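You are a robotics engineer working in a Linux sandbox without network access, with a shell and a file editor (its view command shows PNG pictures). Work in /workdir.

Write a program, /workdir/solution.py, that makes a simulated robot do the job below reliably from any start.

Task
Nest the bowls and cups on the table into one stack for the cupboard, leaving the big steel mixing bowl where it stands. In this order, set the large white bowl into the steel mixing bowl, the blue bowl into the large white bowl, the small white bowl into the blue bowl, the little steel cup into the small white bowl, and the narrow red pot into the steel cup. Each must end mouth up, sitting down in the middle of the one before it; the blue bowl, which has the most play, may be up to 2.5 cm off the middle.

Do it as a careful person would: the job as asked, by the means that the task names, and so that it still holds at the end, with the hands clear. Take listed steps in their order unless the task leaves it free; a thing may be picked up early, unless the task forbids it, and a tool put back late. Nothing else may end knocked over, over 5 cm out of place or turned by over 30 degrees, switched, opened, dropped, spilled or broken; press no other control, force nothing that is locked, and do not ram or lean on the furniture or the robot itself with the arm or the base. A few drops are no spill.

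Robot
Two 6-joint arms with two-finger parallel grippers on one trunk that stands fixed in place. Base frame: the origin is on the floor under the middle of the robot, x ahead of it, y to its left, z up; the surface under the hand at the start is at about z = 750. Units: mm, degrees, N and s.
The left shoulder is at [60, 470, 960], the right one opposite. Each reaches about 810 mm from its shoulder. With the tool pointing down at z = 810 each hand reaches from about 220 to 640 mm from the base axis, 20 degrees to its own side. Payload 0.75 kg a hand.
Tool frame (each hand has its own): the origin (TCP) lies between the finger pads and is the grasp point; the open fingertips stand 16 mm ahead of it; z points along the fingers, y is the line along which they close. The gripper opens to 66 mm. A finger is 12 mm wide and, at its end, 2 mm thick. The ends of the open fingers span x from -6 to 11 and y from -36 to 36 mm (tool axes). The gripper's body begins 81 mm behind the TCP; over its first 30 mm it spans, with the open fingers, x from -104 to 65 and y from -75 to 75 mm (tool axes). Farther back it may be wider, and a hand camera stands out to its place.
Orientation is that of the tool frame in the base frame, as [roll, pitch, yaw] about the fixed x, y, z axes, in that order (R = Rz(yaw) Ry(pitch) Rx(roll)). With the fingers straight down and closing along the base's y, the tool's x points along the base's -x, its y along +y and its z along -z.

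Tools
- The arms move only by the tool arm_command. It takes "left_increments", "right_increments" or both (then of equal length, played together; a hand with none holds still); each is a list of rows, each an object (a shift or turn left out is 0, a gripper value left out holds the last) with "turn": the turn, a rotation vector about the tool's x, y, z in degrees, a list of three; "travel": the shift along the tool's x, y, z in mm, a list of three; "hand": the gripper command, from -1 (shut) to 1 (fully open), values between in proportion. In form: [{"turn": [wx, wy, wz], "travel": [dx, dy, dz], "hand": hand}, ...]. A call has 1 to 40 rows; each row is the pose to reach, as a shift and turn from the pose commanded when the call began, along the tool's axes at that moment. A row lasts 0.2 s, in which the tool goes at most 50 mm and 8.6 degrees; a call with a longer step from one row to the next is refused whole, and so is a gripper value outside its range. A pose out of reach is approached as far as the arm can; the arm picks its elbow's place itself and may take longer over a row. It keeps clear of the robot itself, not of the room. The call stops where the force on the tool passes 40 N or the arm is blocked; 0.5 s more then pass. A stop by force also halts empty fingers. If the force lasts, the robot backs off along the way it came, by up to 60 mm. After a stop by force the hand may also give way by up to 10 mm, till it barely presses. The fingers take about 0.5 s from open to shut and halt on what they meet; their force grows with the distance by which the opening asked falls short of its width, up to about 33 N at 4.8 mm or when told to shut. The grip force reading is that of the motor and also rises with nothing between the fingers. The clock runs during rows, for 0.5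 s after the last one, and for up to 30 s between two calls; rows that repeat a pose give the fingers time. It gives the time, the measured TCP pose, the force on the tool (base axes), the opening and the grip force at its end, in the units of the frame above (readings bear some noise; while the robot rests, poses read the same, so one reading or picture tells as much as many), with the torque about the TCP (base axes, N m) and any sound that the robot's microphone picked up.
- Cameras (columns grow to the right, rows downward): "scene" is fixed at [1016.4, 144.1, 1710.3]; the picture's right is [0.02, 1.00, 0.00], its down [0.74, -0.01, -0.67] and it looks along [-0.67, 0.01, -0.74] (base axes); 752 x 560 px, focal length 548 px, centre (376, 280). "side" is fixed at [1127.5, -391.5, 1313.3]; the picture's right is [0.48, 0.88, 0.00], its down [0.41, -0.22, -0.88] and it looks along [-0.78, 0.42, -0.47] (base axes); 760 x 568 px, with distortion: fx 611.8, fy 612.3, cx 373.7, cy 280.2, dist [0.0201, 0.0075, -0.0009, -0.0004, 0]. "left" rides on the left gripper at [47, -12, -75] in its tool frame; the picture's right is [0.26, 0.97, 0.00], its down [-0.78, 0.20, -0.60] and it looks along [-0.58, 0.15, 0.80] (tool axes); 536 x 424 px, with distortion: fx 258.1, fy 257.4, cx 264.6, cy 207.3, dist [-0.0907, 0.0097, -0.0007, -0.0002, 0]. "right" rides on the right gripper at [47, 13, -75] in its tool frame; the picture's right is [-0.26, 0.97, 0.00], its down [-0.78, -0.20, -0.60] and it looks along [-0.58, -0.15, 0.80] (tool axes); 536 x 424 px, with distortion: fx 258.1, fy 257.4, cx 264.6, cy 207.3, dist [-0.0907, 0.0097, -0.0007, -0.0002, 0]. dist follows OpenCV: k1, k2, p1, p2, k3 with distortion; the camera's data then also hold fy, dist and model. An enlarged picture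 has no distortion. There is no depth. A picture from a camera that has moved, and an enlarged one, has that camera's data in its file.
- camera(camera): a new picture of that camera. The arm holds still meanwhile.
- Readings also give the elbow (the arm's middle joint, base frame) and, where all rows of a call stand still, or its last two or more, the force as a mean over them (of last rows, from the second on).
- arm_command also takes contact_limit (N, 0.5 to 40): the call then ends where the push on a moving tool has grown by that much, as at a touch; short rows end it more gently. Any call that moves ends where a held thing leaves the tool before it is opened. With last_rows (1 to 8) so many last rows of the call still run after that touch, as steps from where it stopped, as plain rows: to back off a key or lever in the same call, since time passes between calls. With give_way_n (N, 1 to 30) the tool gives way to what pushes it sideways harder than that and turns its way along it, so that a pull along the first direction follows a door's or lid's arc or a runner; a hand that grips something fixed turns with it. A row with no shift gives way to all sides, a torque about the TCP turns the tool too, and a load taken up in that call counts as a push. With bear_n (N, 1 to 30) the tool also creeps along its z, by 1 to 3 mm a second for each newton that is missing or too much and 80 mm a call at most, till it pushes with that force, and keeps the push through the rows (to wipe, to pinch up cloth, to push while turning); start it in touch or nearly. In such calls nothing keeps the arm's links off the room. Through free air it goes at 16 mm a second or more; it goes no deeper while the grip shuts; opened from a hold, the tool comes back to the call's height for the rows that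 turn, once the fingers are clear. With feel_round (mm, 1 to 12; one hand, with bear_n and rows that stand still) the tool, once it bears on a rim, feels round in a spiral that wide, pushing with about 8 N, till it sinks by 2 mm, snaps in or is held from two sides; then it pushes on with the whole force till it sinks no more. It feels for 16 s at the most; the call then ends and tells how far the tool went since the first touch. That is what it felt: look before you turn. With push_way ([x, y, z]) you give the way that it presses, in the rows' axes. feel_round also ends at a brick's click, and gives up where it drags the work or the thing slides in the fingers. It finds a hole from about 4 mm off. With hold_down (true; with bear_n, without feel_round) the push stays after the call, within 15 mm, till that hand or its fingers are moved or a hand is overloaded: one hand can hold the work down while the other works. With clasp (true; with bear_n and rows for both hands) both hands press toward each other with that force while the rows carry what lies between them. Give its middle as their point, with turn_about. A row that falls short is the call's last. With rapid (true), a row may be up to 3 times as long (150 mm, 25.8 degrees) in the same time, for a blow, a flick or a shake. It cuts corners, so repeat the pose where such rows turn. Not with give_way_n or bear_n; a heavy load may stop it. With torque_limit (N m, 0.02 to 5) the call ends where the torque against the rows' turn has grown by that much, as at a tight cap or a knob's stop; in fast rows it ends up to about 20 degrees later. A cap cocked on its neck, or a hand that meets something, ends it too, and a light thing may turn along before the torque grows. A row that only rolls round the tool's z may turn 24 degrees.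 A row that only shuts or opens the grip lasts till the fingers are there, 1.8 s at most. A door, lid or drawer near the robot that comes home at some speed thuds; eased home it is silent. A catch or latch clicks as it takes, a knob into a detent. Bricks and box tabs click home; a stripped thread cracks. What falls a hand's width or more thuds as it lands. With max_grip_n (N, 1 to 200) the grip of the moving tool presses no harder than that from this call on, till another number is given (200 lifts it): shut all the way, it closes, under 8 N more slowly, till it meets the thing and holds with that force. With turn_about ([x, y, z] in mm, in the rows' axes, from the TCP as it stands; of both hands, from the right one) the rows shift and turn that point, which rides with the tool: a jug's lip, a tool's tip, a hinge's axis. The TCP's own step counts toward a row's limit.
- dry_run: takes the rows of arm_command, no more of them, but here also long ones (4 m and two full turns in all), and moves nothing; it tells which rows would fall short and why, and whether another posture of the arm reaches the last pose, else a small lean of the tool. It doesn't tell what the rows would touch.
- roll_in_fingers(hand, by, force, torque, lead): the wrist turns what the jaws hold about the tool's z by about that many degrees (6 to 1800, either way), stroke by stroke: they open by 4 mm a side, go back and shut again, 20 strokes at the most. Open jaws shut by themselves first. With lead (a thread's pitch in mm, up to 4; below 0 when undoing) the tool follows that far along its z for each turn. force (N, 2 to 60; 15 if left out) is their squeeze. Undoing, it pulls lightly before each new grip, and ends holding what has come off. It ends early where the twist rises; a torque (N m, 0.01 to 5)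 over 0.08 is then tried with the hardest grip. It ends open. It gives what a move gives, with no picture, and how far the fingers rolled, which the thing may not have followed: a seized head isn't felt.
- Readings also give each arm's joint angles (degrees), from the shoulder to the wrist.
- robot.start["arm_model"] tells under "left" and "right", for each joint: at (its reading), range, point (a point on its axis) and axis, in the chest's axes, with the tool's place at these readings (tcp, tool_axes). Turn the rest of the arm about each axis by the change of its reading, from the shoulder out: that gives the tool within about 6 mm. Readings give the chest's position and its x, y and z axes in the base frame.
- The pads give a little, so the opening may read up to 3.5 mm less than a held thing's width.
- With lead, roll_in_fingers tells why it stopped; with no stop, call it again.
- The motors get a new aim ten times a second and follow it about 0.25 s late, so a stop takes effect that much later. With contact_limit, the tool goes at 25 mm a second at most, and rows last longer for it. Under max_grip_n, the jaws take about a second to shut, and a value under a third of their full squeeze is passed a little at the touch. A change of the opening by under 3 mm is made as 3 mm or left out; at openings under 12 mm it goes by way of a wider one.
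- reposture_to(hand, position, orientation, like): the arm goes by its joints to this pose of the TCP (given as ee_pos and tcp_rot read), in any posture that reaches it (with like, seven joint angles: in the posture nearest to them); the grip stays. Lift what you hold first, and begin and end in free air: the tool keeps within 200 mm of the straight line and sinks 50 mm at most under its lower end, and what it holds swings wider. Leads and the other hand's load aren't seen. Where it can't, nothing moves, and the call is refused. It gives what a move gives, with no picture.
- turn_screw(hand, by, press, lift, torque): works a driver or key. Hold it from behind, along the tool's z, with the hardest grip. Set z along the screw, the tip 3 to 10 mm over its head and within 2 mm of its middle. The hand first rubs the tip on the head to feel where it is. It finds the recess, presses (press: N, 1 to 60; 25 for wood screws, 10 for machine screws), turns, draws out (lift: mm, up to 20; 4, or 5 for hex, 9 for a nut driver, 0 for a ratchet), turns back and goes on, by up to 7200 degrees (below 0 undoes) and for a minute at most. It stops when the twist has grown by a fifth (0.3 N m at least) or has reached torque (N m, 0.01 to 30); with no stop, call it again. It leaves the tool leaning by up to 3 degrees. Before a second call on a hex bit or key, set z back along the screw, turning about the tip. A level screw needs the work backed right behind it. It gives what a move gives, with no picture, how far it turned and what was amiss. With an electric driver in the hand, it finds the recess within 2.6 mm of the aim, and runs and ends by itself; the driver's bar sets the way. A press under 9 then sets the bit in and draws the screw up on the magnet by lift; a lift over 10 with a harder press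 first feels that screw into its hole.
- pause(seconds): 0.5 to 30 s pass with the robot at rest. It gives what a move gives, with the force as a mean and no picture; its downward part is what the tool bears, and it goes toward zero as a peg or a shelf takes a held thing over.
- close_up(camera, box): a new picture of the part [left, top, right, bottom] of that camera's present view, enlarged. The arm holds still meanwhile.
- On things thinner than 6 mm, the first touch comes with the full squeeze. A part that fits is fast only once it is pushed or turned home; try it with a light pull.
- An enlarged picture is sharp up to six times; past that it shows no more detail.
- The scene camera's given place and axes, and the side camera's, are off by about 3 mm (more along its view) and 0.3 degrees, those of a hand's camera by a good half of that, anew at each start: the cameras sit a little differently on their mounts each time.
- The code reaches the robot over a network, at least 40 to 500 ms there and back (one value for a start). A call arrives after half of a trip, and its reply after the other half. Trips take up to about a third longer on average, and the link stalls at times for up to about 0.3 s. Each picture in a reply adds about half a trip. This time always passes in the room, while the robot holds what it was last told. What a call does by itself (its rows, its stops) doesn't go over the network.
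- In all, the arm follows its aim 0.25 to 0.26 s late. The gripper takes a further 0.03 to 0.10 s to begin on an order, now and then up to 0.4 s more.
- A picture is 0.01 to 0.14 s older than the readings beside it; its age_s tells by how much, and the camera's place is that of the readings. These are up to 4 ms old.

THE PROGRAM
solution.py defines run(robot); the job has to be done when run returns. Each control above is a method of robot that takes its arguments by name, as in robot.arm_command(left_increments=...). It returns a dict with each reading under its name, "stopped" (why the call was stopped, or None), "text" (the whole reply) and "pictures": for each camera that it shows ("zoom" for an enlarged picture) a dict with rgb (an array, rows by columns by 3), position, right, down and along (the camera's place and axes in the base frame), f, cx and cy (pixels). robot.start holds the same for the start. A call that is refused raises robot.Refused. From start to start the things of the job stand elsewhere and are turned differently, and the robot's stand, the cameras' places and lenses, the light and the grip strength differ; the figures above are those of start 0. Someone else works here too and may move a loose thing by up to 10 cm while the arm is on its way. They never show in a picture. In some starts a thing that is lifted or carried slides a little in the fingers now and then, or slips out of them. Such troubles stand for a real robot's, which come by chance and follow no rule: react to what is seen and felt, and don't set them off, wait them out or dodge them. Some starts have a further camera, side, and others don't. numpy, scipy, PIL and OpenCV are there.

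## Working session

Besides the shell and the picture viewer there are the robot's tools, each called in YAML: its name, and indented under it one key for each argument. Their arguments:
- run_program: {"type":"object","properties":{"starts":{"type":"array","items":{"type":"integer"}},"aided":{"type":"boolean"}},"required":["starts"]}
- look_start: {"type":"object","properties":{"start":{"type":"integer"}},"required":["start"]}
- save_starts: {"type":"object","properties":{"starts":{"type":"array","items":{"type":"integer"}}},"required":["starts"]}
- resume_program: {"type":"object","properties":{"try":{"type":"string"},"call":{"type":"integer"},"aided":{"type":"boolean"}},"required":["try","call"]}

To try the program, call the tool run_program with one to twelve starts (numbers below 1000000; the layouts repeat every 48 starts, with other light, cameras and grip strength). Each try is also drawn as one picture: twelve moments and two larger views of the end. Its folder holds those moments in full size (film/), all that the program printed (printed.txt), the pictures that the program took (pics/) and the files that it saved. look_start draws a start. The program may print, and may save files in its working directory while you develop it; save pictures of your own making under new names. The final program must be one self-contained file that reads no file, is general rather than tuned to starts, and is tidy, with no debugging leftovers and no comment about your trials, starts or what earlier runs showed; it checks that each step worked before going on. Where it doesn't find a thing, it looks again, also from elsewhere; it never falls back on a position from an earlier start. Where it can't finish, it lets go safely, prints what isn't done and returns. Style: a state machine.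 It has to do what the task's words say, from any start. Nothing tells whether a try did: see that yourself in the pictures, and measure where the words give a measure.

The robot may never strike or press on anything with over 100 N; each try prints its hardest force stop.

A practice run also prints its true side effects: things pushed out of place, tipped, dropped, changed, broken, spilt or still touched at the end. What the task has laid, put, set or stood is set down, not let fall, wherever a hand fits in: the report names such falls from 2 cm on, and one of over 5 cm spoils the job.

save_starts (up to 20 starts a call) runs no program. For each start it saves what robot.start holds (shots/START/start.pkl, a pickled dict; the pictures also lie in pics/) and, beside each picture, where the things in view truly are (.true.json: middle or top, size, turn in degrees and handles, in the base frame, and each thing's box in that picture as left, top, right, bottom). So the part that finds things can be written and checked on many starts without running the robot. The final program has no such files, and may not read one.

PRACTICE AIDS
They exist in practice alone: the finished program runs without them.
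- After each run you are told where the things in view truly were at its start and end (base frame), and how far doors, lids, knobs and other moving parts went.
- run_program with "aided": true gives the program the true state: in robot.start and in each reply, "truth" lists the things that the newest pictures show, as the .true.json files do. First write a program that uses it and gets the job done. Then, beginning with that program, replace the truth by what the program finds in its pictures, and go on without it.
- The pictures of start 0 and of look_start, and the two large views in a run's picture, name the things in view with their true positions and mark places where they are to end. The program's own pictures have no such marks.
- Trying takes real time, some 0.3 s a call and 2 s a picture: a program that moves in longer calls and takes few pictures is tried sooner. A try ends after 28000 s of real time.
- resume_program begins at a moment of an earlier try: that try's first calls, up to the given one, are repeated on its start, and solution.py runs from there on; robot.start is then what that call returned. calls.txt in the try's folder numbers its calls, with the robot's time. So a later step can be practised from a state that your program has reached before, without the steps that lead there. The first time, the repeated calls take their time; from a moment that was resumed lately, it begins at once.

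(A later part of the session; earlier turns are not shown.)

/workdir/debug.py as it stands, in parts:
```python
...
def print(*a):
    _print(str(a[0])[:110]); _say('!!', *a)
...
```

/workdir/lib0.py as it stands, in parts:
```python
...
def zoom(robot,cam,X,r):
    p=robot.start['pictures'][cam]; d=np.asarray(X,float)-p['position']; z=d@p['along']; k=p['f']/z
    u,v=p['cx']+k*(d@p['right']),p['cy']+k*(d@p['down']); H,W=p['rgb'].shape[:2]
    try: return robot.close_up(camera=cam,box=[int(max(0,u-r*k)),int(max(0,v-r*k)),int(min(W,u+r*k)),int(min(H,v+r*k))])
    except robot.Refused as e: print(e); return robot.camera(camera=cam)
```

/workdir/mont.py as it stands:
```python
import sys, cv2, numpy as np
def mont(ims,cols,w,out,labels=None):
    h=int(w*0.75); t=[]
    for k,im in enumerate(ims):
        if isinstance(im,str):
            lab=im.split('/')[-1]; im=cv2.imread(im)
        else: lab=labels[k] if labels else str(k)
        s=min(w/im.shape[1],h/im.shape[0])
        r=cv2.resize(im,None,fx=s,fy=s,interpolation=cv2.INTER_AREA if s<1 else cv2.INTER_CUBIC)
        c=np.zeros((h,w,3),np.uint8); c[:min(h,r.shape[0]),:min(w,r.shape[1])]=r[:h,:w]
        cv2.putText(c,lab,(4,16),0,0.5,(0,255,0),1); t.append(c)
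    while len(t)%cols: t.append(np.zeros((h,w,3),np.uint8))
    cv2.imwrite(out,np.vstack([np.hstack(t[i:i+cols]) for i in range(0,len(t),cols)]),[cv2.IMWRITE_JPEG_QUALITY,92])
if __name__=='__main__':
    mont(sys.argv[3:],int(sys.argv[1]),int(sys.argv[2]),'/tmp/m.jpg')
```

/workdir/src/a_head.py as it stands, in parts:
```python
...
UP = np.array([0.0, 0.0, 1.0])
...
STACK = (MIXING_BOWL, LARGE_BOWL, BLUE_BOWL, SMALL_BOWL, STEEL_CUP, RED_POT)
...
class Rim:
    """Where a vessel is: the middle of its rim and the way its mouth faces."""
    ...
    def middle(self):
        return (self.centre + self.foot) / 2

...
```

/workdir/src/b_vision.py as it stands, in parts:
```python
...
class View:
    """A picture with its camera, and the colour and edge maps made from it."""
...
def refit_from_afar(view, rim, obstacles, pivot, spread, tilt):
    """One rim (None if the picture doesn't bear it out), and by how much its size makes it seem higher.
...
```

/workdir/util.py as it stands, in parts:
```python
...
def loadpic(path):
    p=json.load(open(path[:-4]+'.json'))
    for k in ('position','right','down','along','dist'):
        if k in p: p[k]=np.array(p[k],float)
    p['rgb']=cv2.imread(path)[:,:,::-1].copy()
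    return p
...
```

View /tmp/m.jpg

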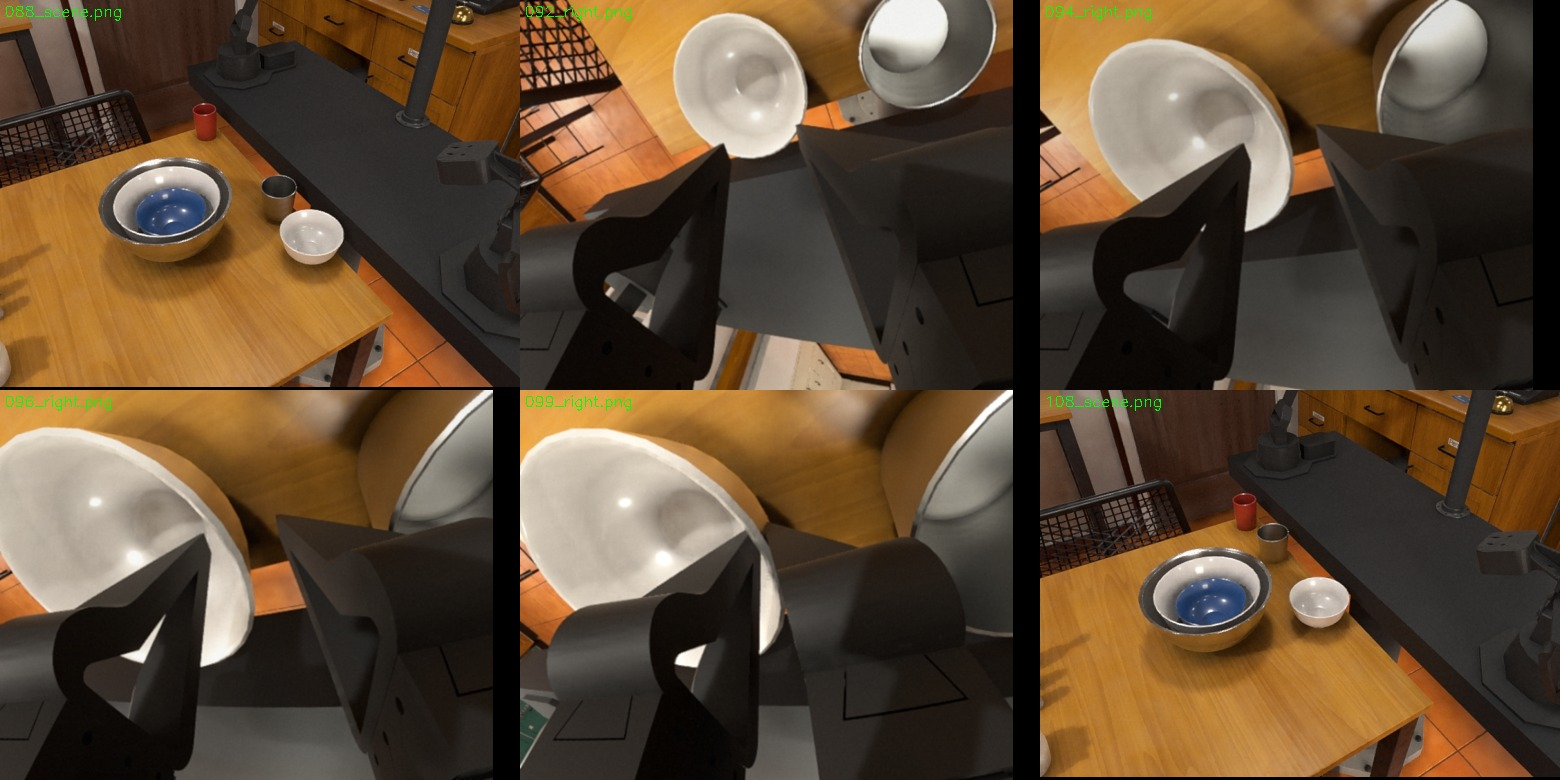

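run_program:
  starts: [4816,4866,4915,4965,5014,5064,5113,5163,5214,5266,5319,5373]

```text
start 4816: the program ran to its end; ended at 261 s after 150 calls; force stops 0; side effects: none; picture: runs/041_start4816/film.png
truly, at the start (base frame, mm): serving bowl middle [520.0, 210.0, 808.0], turned -90.0 degrees; mixing bowl top [480.0, -50.0, 754.0], turned -90.0 degrees; fruit bowl middle [500.0, -300.0, 786.0], turned -90.0 degrees; serving bowl top [520.0, 210.0, 761.0], turned -90.0 degrees; cereal bowl middle [245.0, 120.0, 785.0], turned -92.0 degrees; fruit bowl top [500.0, -300.0, 761.0], turned -90.0 degrees; dosing cup middle [277.0, -14.0, 788.0], turned -56.0 degrees; bowl top [245.0, 120.0, 761.0], turned -92.0 degrees; spoon pot middle [238.0, -293.0, 793.0], turned 105.0 degrees; grinder cup top [277.0, -14.0, 754.0], turned -56.0 degrees; steel mixing bowl middle [480.0, -50.0, 812.0], turned -90.0 degrees
truly, at the end (base frame, mm): serving bowl middle [477.0, -42.0, 812.0], turned -110.0 degrees; mixing bowl top [480.0, -50.0, 754.0], turned -91.0 degrees; fruit bowl middle [472.0, -41.0, 801.0], turned -80.0 degrees; serving bowl top [477.0, -42.0, 765.0], turned -110.0 degrees; cereal bowl middle [473.0, -38.0, 810.0], turned -120.0 degrees; fruit bowl top [472.0, -41.0, 776.0], turned -80.0 degrees; dosing cup middle [473.0, -39.0, 832.0], turned -101.0 degrees; bowl top [473.0, -38.0, 787.0], turned -120.0 degrees; spoon pot middle [474.0, -38.0, 843.0], turned -142.0 degrees; grinder cup top [474.0, -36.0, 798.0], turned -101.0 degrees
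Done: all five are nested in the steel mixing bowl

start 4866: the program ran to its end; ended at 323 s after 156 calls; force stops 0; side effects: none; picture: runs/041_start4866/film.png
truly, at the start (base frame, mm): serving bowl middle [520.0, 260.0, 808.0], turned -90.0 degrees; mixing bowl top [480.0, 0.0, 754.0], turned -90.0 degrees; fruit bowl middle [500.0, -250.0, 786.0], turned -90.0 degrees; serving bowl top [520.0, 260.0, 761.0], turned -90.0 degrees; cereal bowl middle [258.0, 151.0, 785.0], turned -1.0 degrees; fruit bowl top [500.0, -250.0, 761.0], turned -90.0 degrees; dosing cup middle [243.0, -12.0, 788.0], turned 62.0 degrees; bowl top [258.0, 151.0, 761.0], turned -1.0 degrees; spoon pot middle [254.0, -147.0, 793.0], turned -16.0 degrees; grinder cup top [243.0, -12.0, 754.0], turned 62.0 degrees; steel mixing bowl middle [480.0, 0.0, 812.0], turned -90.0 degrees
truly, at the end (base frame, mm): serving bowl middle [483.0, -1.0, 812.0], turned -100.0 degrees; fruit bowl middle [484.0, -4.0, 801.0], turned -76.0 degrees; cereal bowl middle [483.0, -4.0, 810.0], turned -41.0 degrees; dosing cup middle [483.0, -4.0, 832.0], turned 26.0 degrees; spoon pot middle [484.0, -3.0, 844.0], turned 31.0 degrees
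Done: all five are nested in the steel mixing bowl

start 4915: the program ran to its end; ended at 340 s after 151 calls; force stops 0; side effects: none; picture: runs/041_start4915/film.png
truly, at the start (base frame, mm): serving bowl middle [520.0, 310.0, 808.0], turned -90.0 degrees; mixing bowl top [480.0, 50.0, 754.0], turned -90.0 degrees; fruit bowl middle [500.0, -200.0, 786.0], turned -90.0 degrees; serving bowl top [520.0, 310.0, 761.0], turned -90.0 degrees; cereal bowl middle [300.0, 260.0, 785.0], turned -90.0 degrees; fruit bowl top [500.0, -200.0, 761.0], turned -90.0 degrees; dosing cup middle [254.0, 26.0, 788.0], turned -168.0 degrees; bowl top [300.0, 260.0, 761.0], turned -90.0 degrees; spoon pot middle [276.0, -225.0, 793.0], turned -6.0 degrees; grinder cup top [254.0, 26.0, 754.0], turned -168.0 degrees; steel mixing bowl middle [480.0, 50.0, 812.0], turned -90.0 degrees
truly, at the end (base frame, mm): serving bowl middle [480.0, 48.0, 812.0], turned -100.0 degrees; fruit bowl middle [489.0, 49.0, 801.0], turned -69.0 degrees; cereal bowl middle [487.0, 50.0, 810.0], turned -61.0 degrees; fruit bowl top [489.0, 49.0, 776.0], turned -69.0 degrees; dosing cup middle [487.0, 49.0, 832.0], turned -118.0 degrees; bowl top [487.0, 50.0, 787.0], turned -61.0 degrees; spoon pot middle [489.0, 49.0, 844.0], turned 148.0 degrees; grinder cup top [487.0, 53.0, 798.0], turned -118.0 degrees
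Done: all five are nested in the steel mixing bowl

start 4965: the program ran to its end; ended at 336 s after 152 calls; force stops 0; side effects: none; picture: runs/041_start4965/film.png
truly, at the start (base frame, mm): serving bowl middle [520.0, 260.0, 808.0], turned -90.0 degrees; mixing bowl top [480.0, 0.0, 754.0], turned -90.0 degrees; fruit bowl middle [500.0, -250.0, 786.0], turned -90.0 degrees; serving bowl top [520.0, 260.0, 761.0], turned -90.0 degrees; cereal bowl middle [256.0, 255.0, 785.0], turned 14.0 degrees; fruit bowl top [500.0, -250.0, 761.0], turned -90.0 degrees; dosing cup middle [270.0, -40.0, 788.0], turned -137.0 degrees; bowl top [256.0, 255.0, 761.0], turned 14.0 degrees; spoon pot middle [251.0, -191.0, 793.0], turned -167.0 degrees; grinder cup top [270.0, -40.0, 754.0], turned -137.0 degrees; steel mixing bowl middle [480.0, 0.0, 812.0], turned -90.0 degrees
truly, at the end (base frame, mm): serving bowl middle [482.0, -1.0, 812.0], turned -100.0 degrees; fruit bowl middle [483.0, -11.0, 801.0], turned -81.0 degrees; serving bowl top [482.0, -1.0, 765.0], turned -100.0 degrees; cereal bowl middle [483.0, -10.0, 810.0], turned 43.0 degrees; fruit bowl top [483.0, -11.0, 776.0], turned -81.0 degrees; dosing cup middle [483.0, -10.0, 832.0], turned -172.0 degrees; bowl top [483.0, -10.0, 787.0], turned 43.0 degrees; spoon pot middle [485.0, -9.0, 843.0], turned -27.0 degrees; grinder cup top [484.0, -8.0, 798.0], turned -172.0 degrees
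Done: all five are nested in the steel mixing bowl

start 5014: the program ran to its end; ended at 330 s after 181 calls; force stops 0; side effects: none; picture: runs/041_start5014/film.png
truly, at the start (base frame, mm): serving bowl middle [520.0, 260.0, 808.0], turned -90.0 degrees; mixing bowl top [480.0, 0.0, 754.0], turned -90.0 degrees; fruit bowl middle [500.0, -250.0, 786.0], turned -90.0 degrees; serving bowl top [520.0, 260.0, 761.0], turned -90.0 degrees; cereal bowl middle [300.0, 210.0, 785.0], turned -90.0 degrees; fruit bowl top [500.0, -250.0, 761.0], turned -90.0 degrees; dosing cup middle [253.0, 1.0, 788.0], turned -7.0 degrees; bowl top [300.0, 210.0, 761.0], turned -90.0 degrees; spoon pot middle [259.0, -214.0, 793.0], turned 18.0 degrees; grinder cup top [253.0, 1.0, 754.0], turned -7.0 degrees; steel mixing bowl middle [480.0, 0.0, 812.0], turned -90.0 degrees
truly, at the end (base frame, mm): serving bowl middle [484.0, 0.0, 812.0], turned -100.0 degrees; fruit bowl middle [492.0, -3.0, 801.0], turned -80.0 degrees; cereal bowl middle [494.0, -1.0, 810.0], turned -95.0 degrees; fruit bowl top [492.0, -3.0, 776.0], turned -80.0 degrees; dosing cup middle [493.0, -1.0, 832.0], turned -44.0 degrees; bowl top [494.0, -1.0, 787.0], turned -95.0 degrees; spoon pot middle [495.0, -1.0, 843.0], turned 156.0 degrees; grinder cup top [495.0, 0.0, 798.0], turned -44.0 degrees
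lift: the small white bowl has slid in the fingers
Done: all five are nested in the steel mixing bowl

start 5064: the program ran to its end; ended at 372 s after 217 calls; force stops 1, the hardest at 40 N; side effects: none; picture: runs/041_start5064/film.png
truly, at the start (base frame, mm): serving bowl middle [520.0, 260.0, 808.0], turned -90.0 degrees; mixing bowl top [480.0, 0.0, 754.0], turned -90.0 degrees; fruit bowl middle [500.0, -250.0, 786.0], turned -90.0 degrees; serving bowl top [520.0, 260.0, 761.0], turned -90.0 degrees; cereal bowl middle [261.0, 157.0, 785.0], turned -96.0 degrees; fruit bowl top [500.0, -250.0, 761.0], turned -90.0 degrees; dosing cup middle [239.0, -82.0, 788.0], turned -166.0 degrees; bowl top [261.0, 157.0, 761.0], turned -96.0 degrees; spoon pot middle [265.0, -341.0, 793.0], turned -7.0 degrees; grinder cup top [239.0, -82.0, 754.0], turned -166.0 degrees; steel mixing bowl middle [480.0, 0.0, 812.0], turned -90.0 degrees
truly, at the end (base frame, mm): serving bowl middle [489.0, -13.0, 812.0], turned -101.0 degrees; fruit bowl middle [490.0, -6.0, 801.0], turned -71.0 degrees; serving bowl top [489.0, -13.0, 765.0], turned -101.0 degrees; cereal bowl middle [487.0, -5.0, 810.0], turned -131.0 degrees; fruit bowl top [490.0, -6.0, 776.0], turned -71.0 degrees; dosing cup middle [487.0, -6.0, 832.0], turned 163.0 degrees; bowl top [487.0, -5.0, 787.0], turned -131.0 degrees; spoon pot middle [488.0, -4.0, 843.0], turned 129.0 degrees; grinder cup top [488.0, -4.0, 798.0], turned 163.0 degrees
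lower: stopped in row 6 (left hand): the force on the tool passed its limit at 40 N (the readings are from after the stop); the commanded pose is now the measured one
Done: all five are nested in the steel mixing bowl

start 5113: the program ran to its end; ended at 312 s after 162 calls; force stops 0; side effects: none; picture: runs/041_start5113/film.png
truly, at the start (base frame, mm): serving bowl middle [570.0, 260.0, 808.0], turned -90.0 degrees; mixing bowl top [530.0, 0.0, 754.0], turned -90.0 degrees; fruit bowl middle [550.0, -250.0, 786.0], turned -90.0 degrees; serving bowl top [570.0, 260.0, 761.0], turned -90.0 degrees; cereal bowl middle [304.0, 197.0, 785.0], turned -1.0 degrees; fruit bowl top [550.0, -250.0, 761.0], turned -90.0 degrees; dosing cup middle [314.0, 55.0, 788.0], turned 169.0 degrees; bowl top [304.0, 197.0, 761.0], turned -1.0 degrees; spoon pot middle [308.0, -320.0, 793.0], turned -32.0 degrees; grinder cup top [314.0, 55.0, 754.0], turned 169.0 degrees; steel mixing bowl middle [530.0, 0.0, 812.0], turned -90.0 degrees
truly, at the end (base frame, mm): serving bowl middle [529.0, -2.0, 812.0], turned -99.0 degrees; mixing bowl top [530.0, 0.0, 754.0], turned -90.0 degrees; fruit bowl middle [534.0, -8.0, 801.0], turned -69.0 degrees; serving bowl top [529.0, -2.0, 765.0], turned -99.0 degrees; cereal bowl middle [534.0, -7.0, 810.0], turned 34.0 degrees; fruit bowl top [534.0, -8.0, 776.0], turned -69.0 degrees; dosing cup middle [533.0, -8.0, 832.0], turned 137.0 degrees; bowl top [534.0, -7.0, 787.0], turned 34.0 degrees; spoon pot middle [535.0, -8.0, 843.0], turned 110.0 degrees; grinder cup top [535.0, -6.0, 798.0], turned 137.0 degrees
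Done: all five are nested in the steel mixing bowl

start 5163: the program ran to its end; ended at 265 s after 147 calls; force stops 0; side effects: none; picture: runs/041_start5163/film.png
truly, at the start (base frame, mm): serving bowl middle [520.0, 210.0, 808.0], turned -90.0 degrees; mixing bowl top [480.0, -50.0, 754.0], turned -90.0 degrees; fruit bowl middle [500.0, -300.0, 786.0], turned -90.0 degrees; serving bowl top [520.0, 210.0, 761.0], turned -90.0 degrees; cereal bowl middle [300.0, 160.0, 785.0], turned -90.0 degrees; fruit bowl top [500.0, -300.0, 761.0], turned -90.0 degrees; dosing cup middle [262.0, -18.0, 788.0], turned -39.0 degrees; bowl top [300.0, 160.0, 761.0], turned -90.0 degrees; spoon pot middle [240.0, -244.0, 793.0], turned 115.0 degrees; grinder cup top [262.0, -18.0, 754.0], turned -39.0 degrees; steel mixing bowl middle [480.0, -50.0, 812.0], turned -90.0 degrees
truly, at the end (base frame, mm): serving bowl middle [480.0, -50.0, 812.0], turned -108.0 degrees; mixing bowl top [480.0, -50.0, 754.0], turned -90.0 degrees; fruit bowl middle [474.0, -52.0, 801.0], turned -77.0 degrees; serving bowl top [480.0, -50.0, 765.0], turned -108.0 degrees; cereal bowl middle [478.0, -51.0, 810.0], turned -115.0 degrees; fruit bowl top [474.0, -52.0, 776.0], turned -77.0 degrees; dosing cup middle [478.0, -51.0, 832.0], turned -67.0 degrees; bowl top [478.0, -51.0, 787.0], turned -115.0 degrees; spoon pot middle [478.0, -50.0, 843.0], turned -122.0 degrees; grinder cup top [478.0, -49.0, 798.0], turned -67.0 degrees
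Done: all five are nested in the steel mixing bowl

start 5214: the program ran to its end; ended at 282 s after 149 calls; force stops 0; side effects: none; picture: runs/041_start5214/film.png
truly, at the start (base frame, mm): serving bowl middle [520.0, 310.0, 808.0], turned -90.0 degrees; mixing bowl top [480.0, 50.0, 754.0], turned -90.0 degrees; fruit bowl middle [500.0, -200.0, 786.0], turned -90.0 degrees; serving bowl top [520.0, 310.0, 761.0], turned -90.0 degrees; cereal bowl middle [300.0, 260.0, 785.0], turned -90.0 degrees; fruit bowl top [500.0, -200.0, 761.0], turned -90.0 degrees; dosing cup middle [266.0, 54.0, 788.0], turned -18.0 degrees; bowl top [300.0, 260.0, 761.0], turned -90.0 degrees; spoon pot middle [254.0, -122.0, 793.0], turned 79.0 degrees; grinder cup top [266.0, 54.0, 754.0], turned -18.0 degrees; steel mixing bowl middle [480.0, 50.0, 812.0], turned -90.0 degrees
truly, at the end (base frame, mm): serving bowl middle [481.0, 50.0, 812.0], turned -98.0 degrees; fruit bowl middle [484.0, 46.0, 801.0], turned -66.0 degrees; cereal bowl middle [488.0, 45.0, 810.0], turned -64.0 degrees; dosing cup middle [488.0, 46.0, 832.0], turned 24.0 degrees; bowl top [488.0, 45.0, 787.0], turned -64.0 degrees; spoon pot middle [489.0, 45.0, 844.0], turned 122.0 degrees; grinder cup top [489.0, 44.0, 798.0], turned 24.0 degrees
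Done: all five are nested in the steel mixing bowl

start 5266: the program ran to its end; ended at 260 s after 142 calls; force stops 0; side effects: none; picture: runs/041_start5266/film.png
truly, at the start (base frame, mm): serving bowl middle [520.0, 260.0, 808.0], turned -90.0 degrees; mixing bowl top [480.0, 0.0, 754.0], turned -90.0 degrees; fruit bowl middle [500.0, -250.0, 786.0], turned -90.0 degrees; serving bowl top [520.0, 260.0, 761.0], turned -90.0 degrees; cereal bowl middle [300.0, 210.0, 785.0], turned -90.0 degrees; fruit bowl top [500.0, -250.0, 761.0], turned -90.0 degrees; dosing cup middle [278.0, 29.0, 788.0], turned 60.0 degrees; bowl top [300.0, 210.0, 761.0], turned -90.0 degrees; spoon pot middle [270.0, -263.0, 793.0], turned -4.0 degrees; grinder cup top [278.0, 29.0, 754.0], turned 60.0 degrees; steel mixing bowl middle [480.0, 0.0, 812.0], turned -90.0 degrees
truly, at the end (base frame, mm): serving bowl middle [478.0, 1.0, 812.0], turned -105.0 degrees; fruit bowl middle [477.0, -2.0, 801.0], turned -80.0 degrees; cereal bowl middle [476.0, 0.0, 810.0], turned -66.0 degrees; fruit bowl top [477.0, -2.0, 776.0], turned -80.0 degrees; dosing cup middle [476.0, 0.0, 832.0], turned 42.0 degrees; bowl top [476.0, 0.0, 787.0], turned -66.0 degrees; spoon pot middle [477.0, 1.0, 843.0], turned 112.0 degrees; grinder cup top [477.0, 2.0, 798.0], turned 42.0 degrees
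Done: all five are nested in the steel mixing bowl

start 5319: the program ran to its end; ended at 316 s after 175 calls; force stops 0; side effects: none; picture: runs/041_start5319/film.png
truly, at the start (base frame, mm): serving bowl middle [520.0, 310.0, 808.0], turned -90.0 degrees; mixing bowl top [480.0, 50.0, 754.0], turned -90.0 degrees; fruit bowl middle [500.0, -200.0, 786.0], turned -90.0 degrees; serving bowl top [520.0, 310.0, 761.0], turned -90.0 degrees; cereal bowl middle [255.0, 323.0, 785.0], turned -4.0 degrees; fruit bowl top [500.0, -200.0, 761.0], turned -90.0 degrees; dosing cup middle [266.0, 61.0, 788.0], turned 116.0 degrees; bowl top [255.0, 323.0, 761.0], turned -4.0 degrees; spoon pot middle [228.0, -110.0, 793.0], turned -167.0 degrees; grinder cup top [266.0, 61.0, 754.0], turned 116.0 degrees; steel mixing bowl middle [480.0, 50.0, 812.0], turned -90.0 degrees
truly, at the end (base frame, mm): serving bowl middle [479.0, 49.0, 812.0], turned -104.0 degrees; fruit bowl middle [485.0, 51.0, 801.0], turned -62.0 degrees; cereal bowl middle [487.0, 53.0, 810.0], turned -129.0 degrees; dosing cup middle [487.0, 53.0, 832.0], turned 162.0 degrees; spoon pot middle [488.0, 53.0, 844.0], turned -130.0 degrees; grinder cup top [489.0, 51.0, 798.0], turned 162.0 degrees
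lift: stopped in row 13 (left hand): the held thing left the tool; the commanded pose is now the measured one
Done: all five are nested in the steel mixing bowl

start 5373: the program ran to its end; ended at 404 s after 202 calls; force stops 0; side effects: none; picture: runs/041_start5373/film.png
truly, at the start (base frame, mm): serving bowl middle [570.0, 260.0, 808.0], turned -90.0 degrees; mixing bowl top [530.0, 0.0, 754.0], turned -90.0 degrees; fruit bowl middle [550.0, -250.0, 786.0], turned -90.0 degrees; cereal bowl middle [301.0, 163.0, 785.0], turned -100.0 degrees; fruit bowl top [550.0, -250.0, 761.0], turned -90.0 degrees; dosing cup middle [307.0, -84.0, 788.0], turned 49.0 degrees; bowl top [301.0, 163.0, 761.0], turned -100.0 degrees; spoon pot middle [327.0, -259.0, 793.0], turned 26.0 degrees; grinder cup top [307.0, -84.0, 754.0], turned 49.0 degrees; steel mixing bowl middle [530.0, 0.0, 812.0], turned -90.0 degrees
truly, at the end (base frame, mm): serving bowl middle [529.0, 0.0, 812.0], turned -99.0 degrees; fruit bowl middle [528.0, -2.0, 801.0], turned -68.0 degrees; cereal bowl middle [529.0, -3.0, 810.0], turned -104.0 degrees; dosing cup middle [529.0, -3.0, 832.0], turned 70.0 degrees; spoon pot middle [531.0, -3.0, 843.0], turned 164.0 degrees
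lift: stopped in row 10 (left hand): the held thing left the tool; the commanded pose is now the measured one
lift: stopped in row 9 (right hand): the held thing left the tool; the commanded pose is now the measured one
Done: all five are nested in the steel mixing bowl
```

```bash
cd /workdir
sed -n 18,100p runs/041_start5064/calls.txt | awk '{printf "%s:%s ", $1, substr($4,1,2)}'; echo; python3 - <<'EOF'
import cv2,glob
from mont import mont
z=sorted(glob.glob('/workdir/runs/041_start5064/pics/*zoom.png')); print([x[-12:-9] for x in z])
EOF
cd runs/041_start5064/pics; python3 ../../../mont.py 5 330 $(ls *zoom.png | head -14) $(ls *zoom.png | tail -1)
```

```text
18:ca 19:ar 20:ca 21:cl 22:ar 23:ar 24:ca 25:ca 26:ar 27:ca 28:cl 29:ar 30:pa 31:ca 32:ca 33:ar 34:ca 35:cl 36:ar 37:ca 38:cl 39:ar 40:ar 41:ca 42:cl 43:ar 44:ca 45:cl 46:ar 47:ca 48:ar 49:ar 50:ar 51:ar 52:re 53:ca 54:cl 55:ar 56:ca 57:ar 58:ar 59:ca 60:ar 61:ar 62:ar 63:ar 64:ar 65:ca 66:ar 67:ca 68:ar 69:ca 70:cl 71:ar 72:ca 73:ca 74:ar 75:ar 76:ca 77:cl 78:ar 79:ar 80:ca 81:cl 82:ar 83:ca 84:ar 85:ar 86:ar 87:ar 88:ca 89:cl 90:ar 91:ca 92:ar 93:ar 94:ca 95:ar 96:ar 97:ar 98:ar 99:ca 100:ar 
['013', '026', '035', '043', '047', '051', '055', '066', '085', '094', '098', '109', '146', '216', '251']
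```

View /tmp/m.jpg

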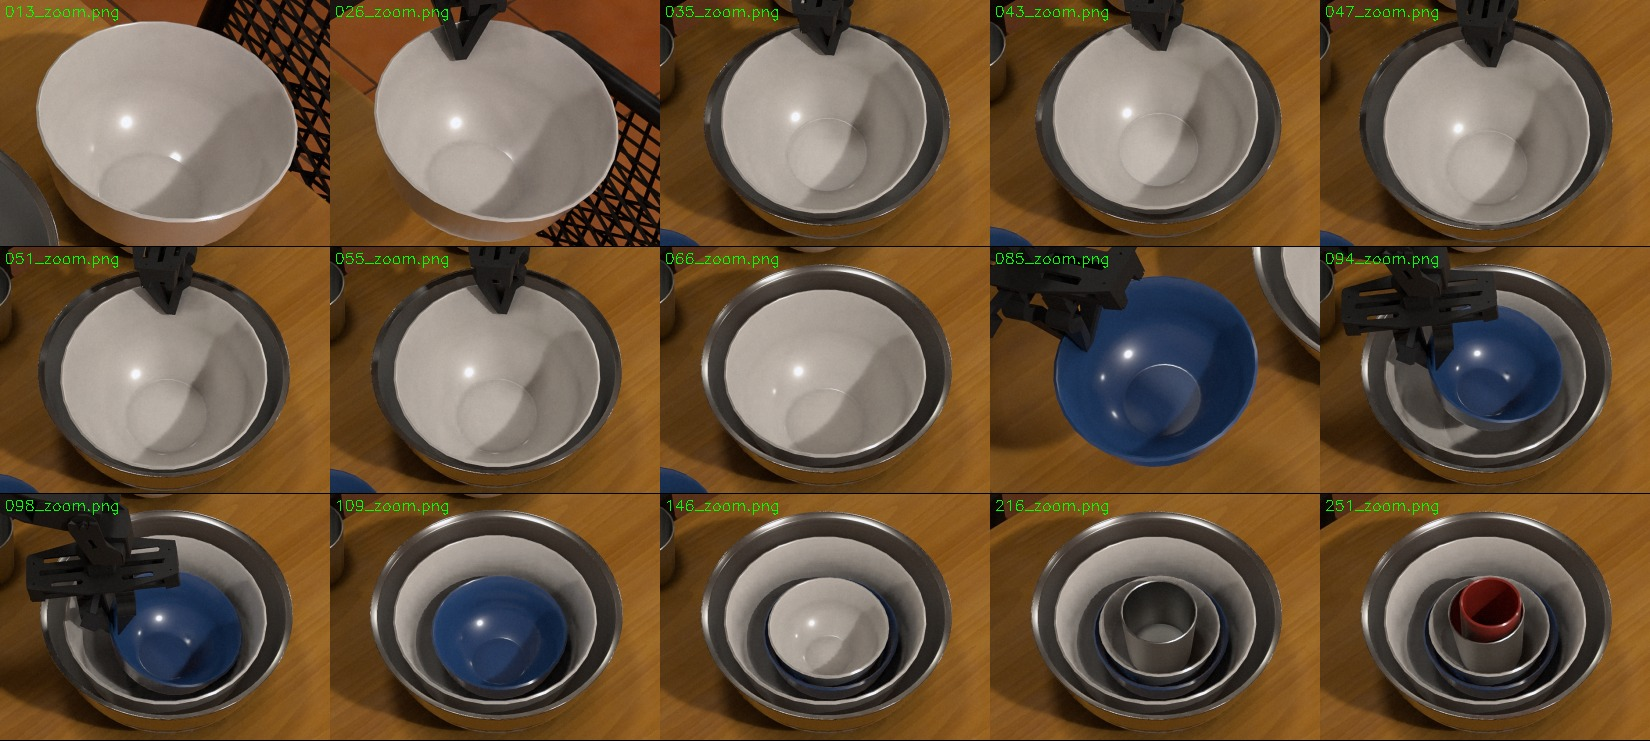

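```bash
cd /workdir && cat > t_meas.py <<'EOF'
from dev import *
run=sys.argv[1]; x,y=map(float,sys.argv[2:4])
for f in sorted(glob.glob(run+'/pics/*zoom.png'))[2:]:
    v=View(loadpic(f)); out=f[-12:-9]
    rims=[Rim(STACK[0],np.array([x,y,874.7]),UP),Rim(STACK[1],np.array([x+5,y-5,870.]),UP)]
    m=refit_from_afar(v,rims[0],[],rims[0].foot,9,0)[0]; l=refit_from_afar(v,rims[1],[],rims[1].foot,9,1.5)[0]
    if m: print(out,'mix',m.centre[:2],'large',l and (l.middle[:2]-m.centre[:2], round(l.tilt,1)))
EOF
python3 t_meas.py runs/041_start5064 480 0; echo; python3 t_meas.py runs/041_start4816 480 -50 | sed -n '1p;2p;3p;$p'
```

```text
035 mix [481.92   5.46] large None
043 mix [481.95   5.29] large None
051 mix [485.68  -1.34] large (array([-2.31,  5.43]), 9.5)
055 mix [487.43  -2.9 ] large (array([-1.45,  3.61]), 8.4)
066 mix [488.23  -3.09] large (array([ 3.31, -3.6 ]), 0.7)
094 mix [488.33  -3.13] large (array([ 3.79, -2.86]), 1.3)
098 mix [488.19  -3.27] large (array([ 3.45, -2.98]), 1.0)
109 mix [488.28  -2.93] large (array([ 3.2 , -3.91]), 0.6)
146 mix [488.28  -2.97] large (array([ 3.28, -3.74]), 0.7)
216 mix [488.38  -2.91] large (array([ 3.18, -3.81]), 0.7)
251 mix [488.27  -3.05] large (array([ 3.2 , -3.73]), 0.6)

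045 mix [482.22 -52.85] large (array([  7.6 , -17.52]), 7.6)
055 mix [482.96 -54.2 ] large (array([-3.72,  8.47]), 0.3)
075 mix [482.46 -52.68] large (array([-3.14,  7.02]), 0.3)
178 mix [483.03 -54.05] large (array([-3.65,  8.52]), 0.3)
```

```bash
cd /workdir && cmp solution.py final_v1.py && cmp solution.py runs/041_start5373/solution.py && echo same && grep -c "development only" solution.py; tail -4 solution.py; python3 mont.py 6 260 $(for d in runs/041_*; do ls $d/pics/*zoom*.png | tail -1; done)
```

```text
same
0


def run(robot):
    Job(robot).run()
```

View /tmp/m.jpg

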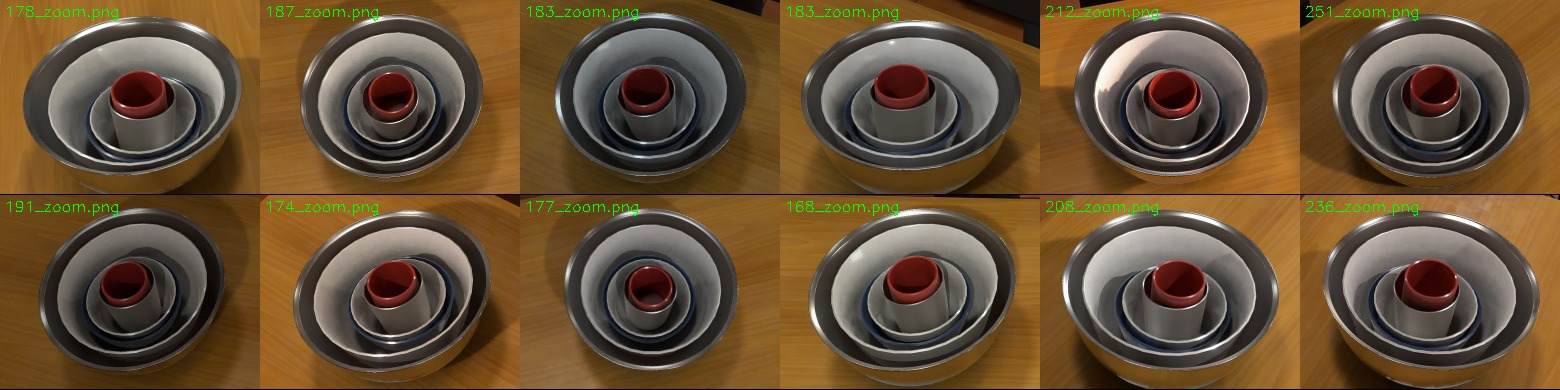

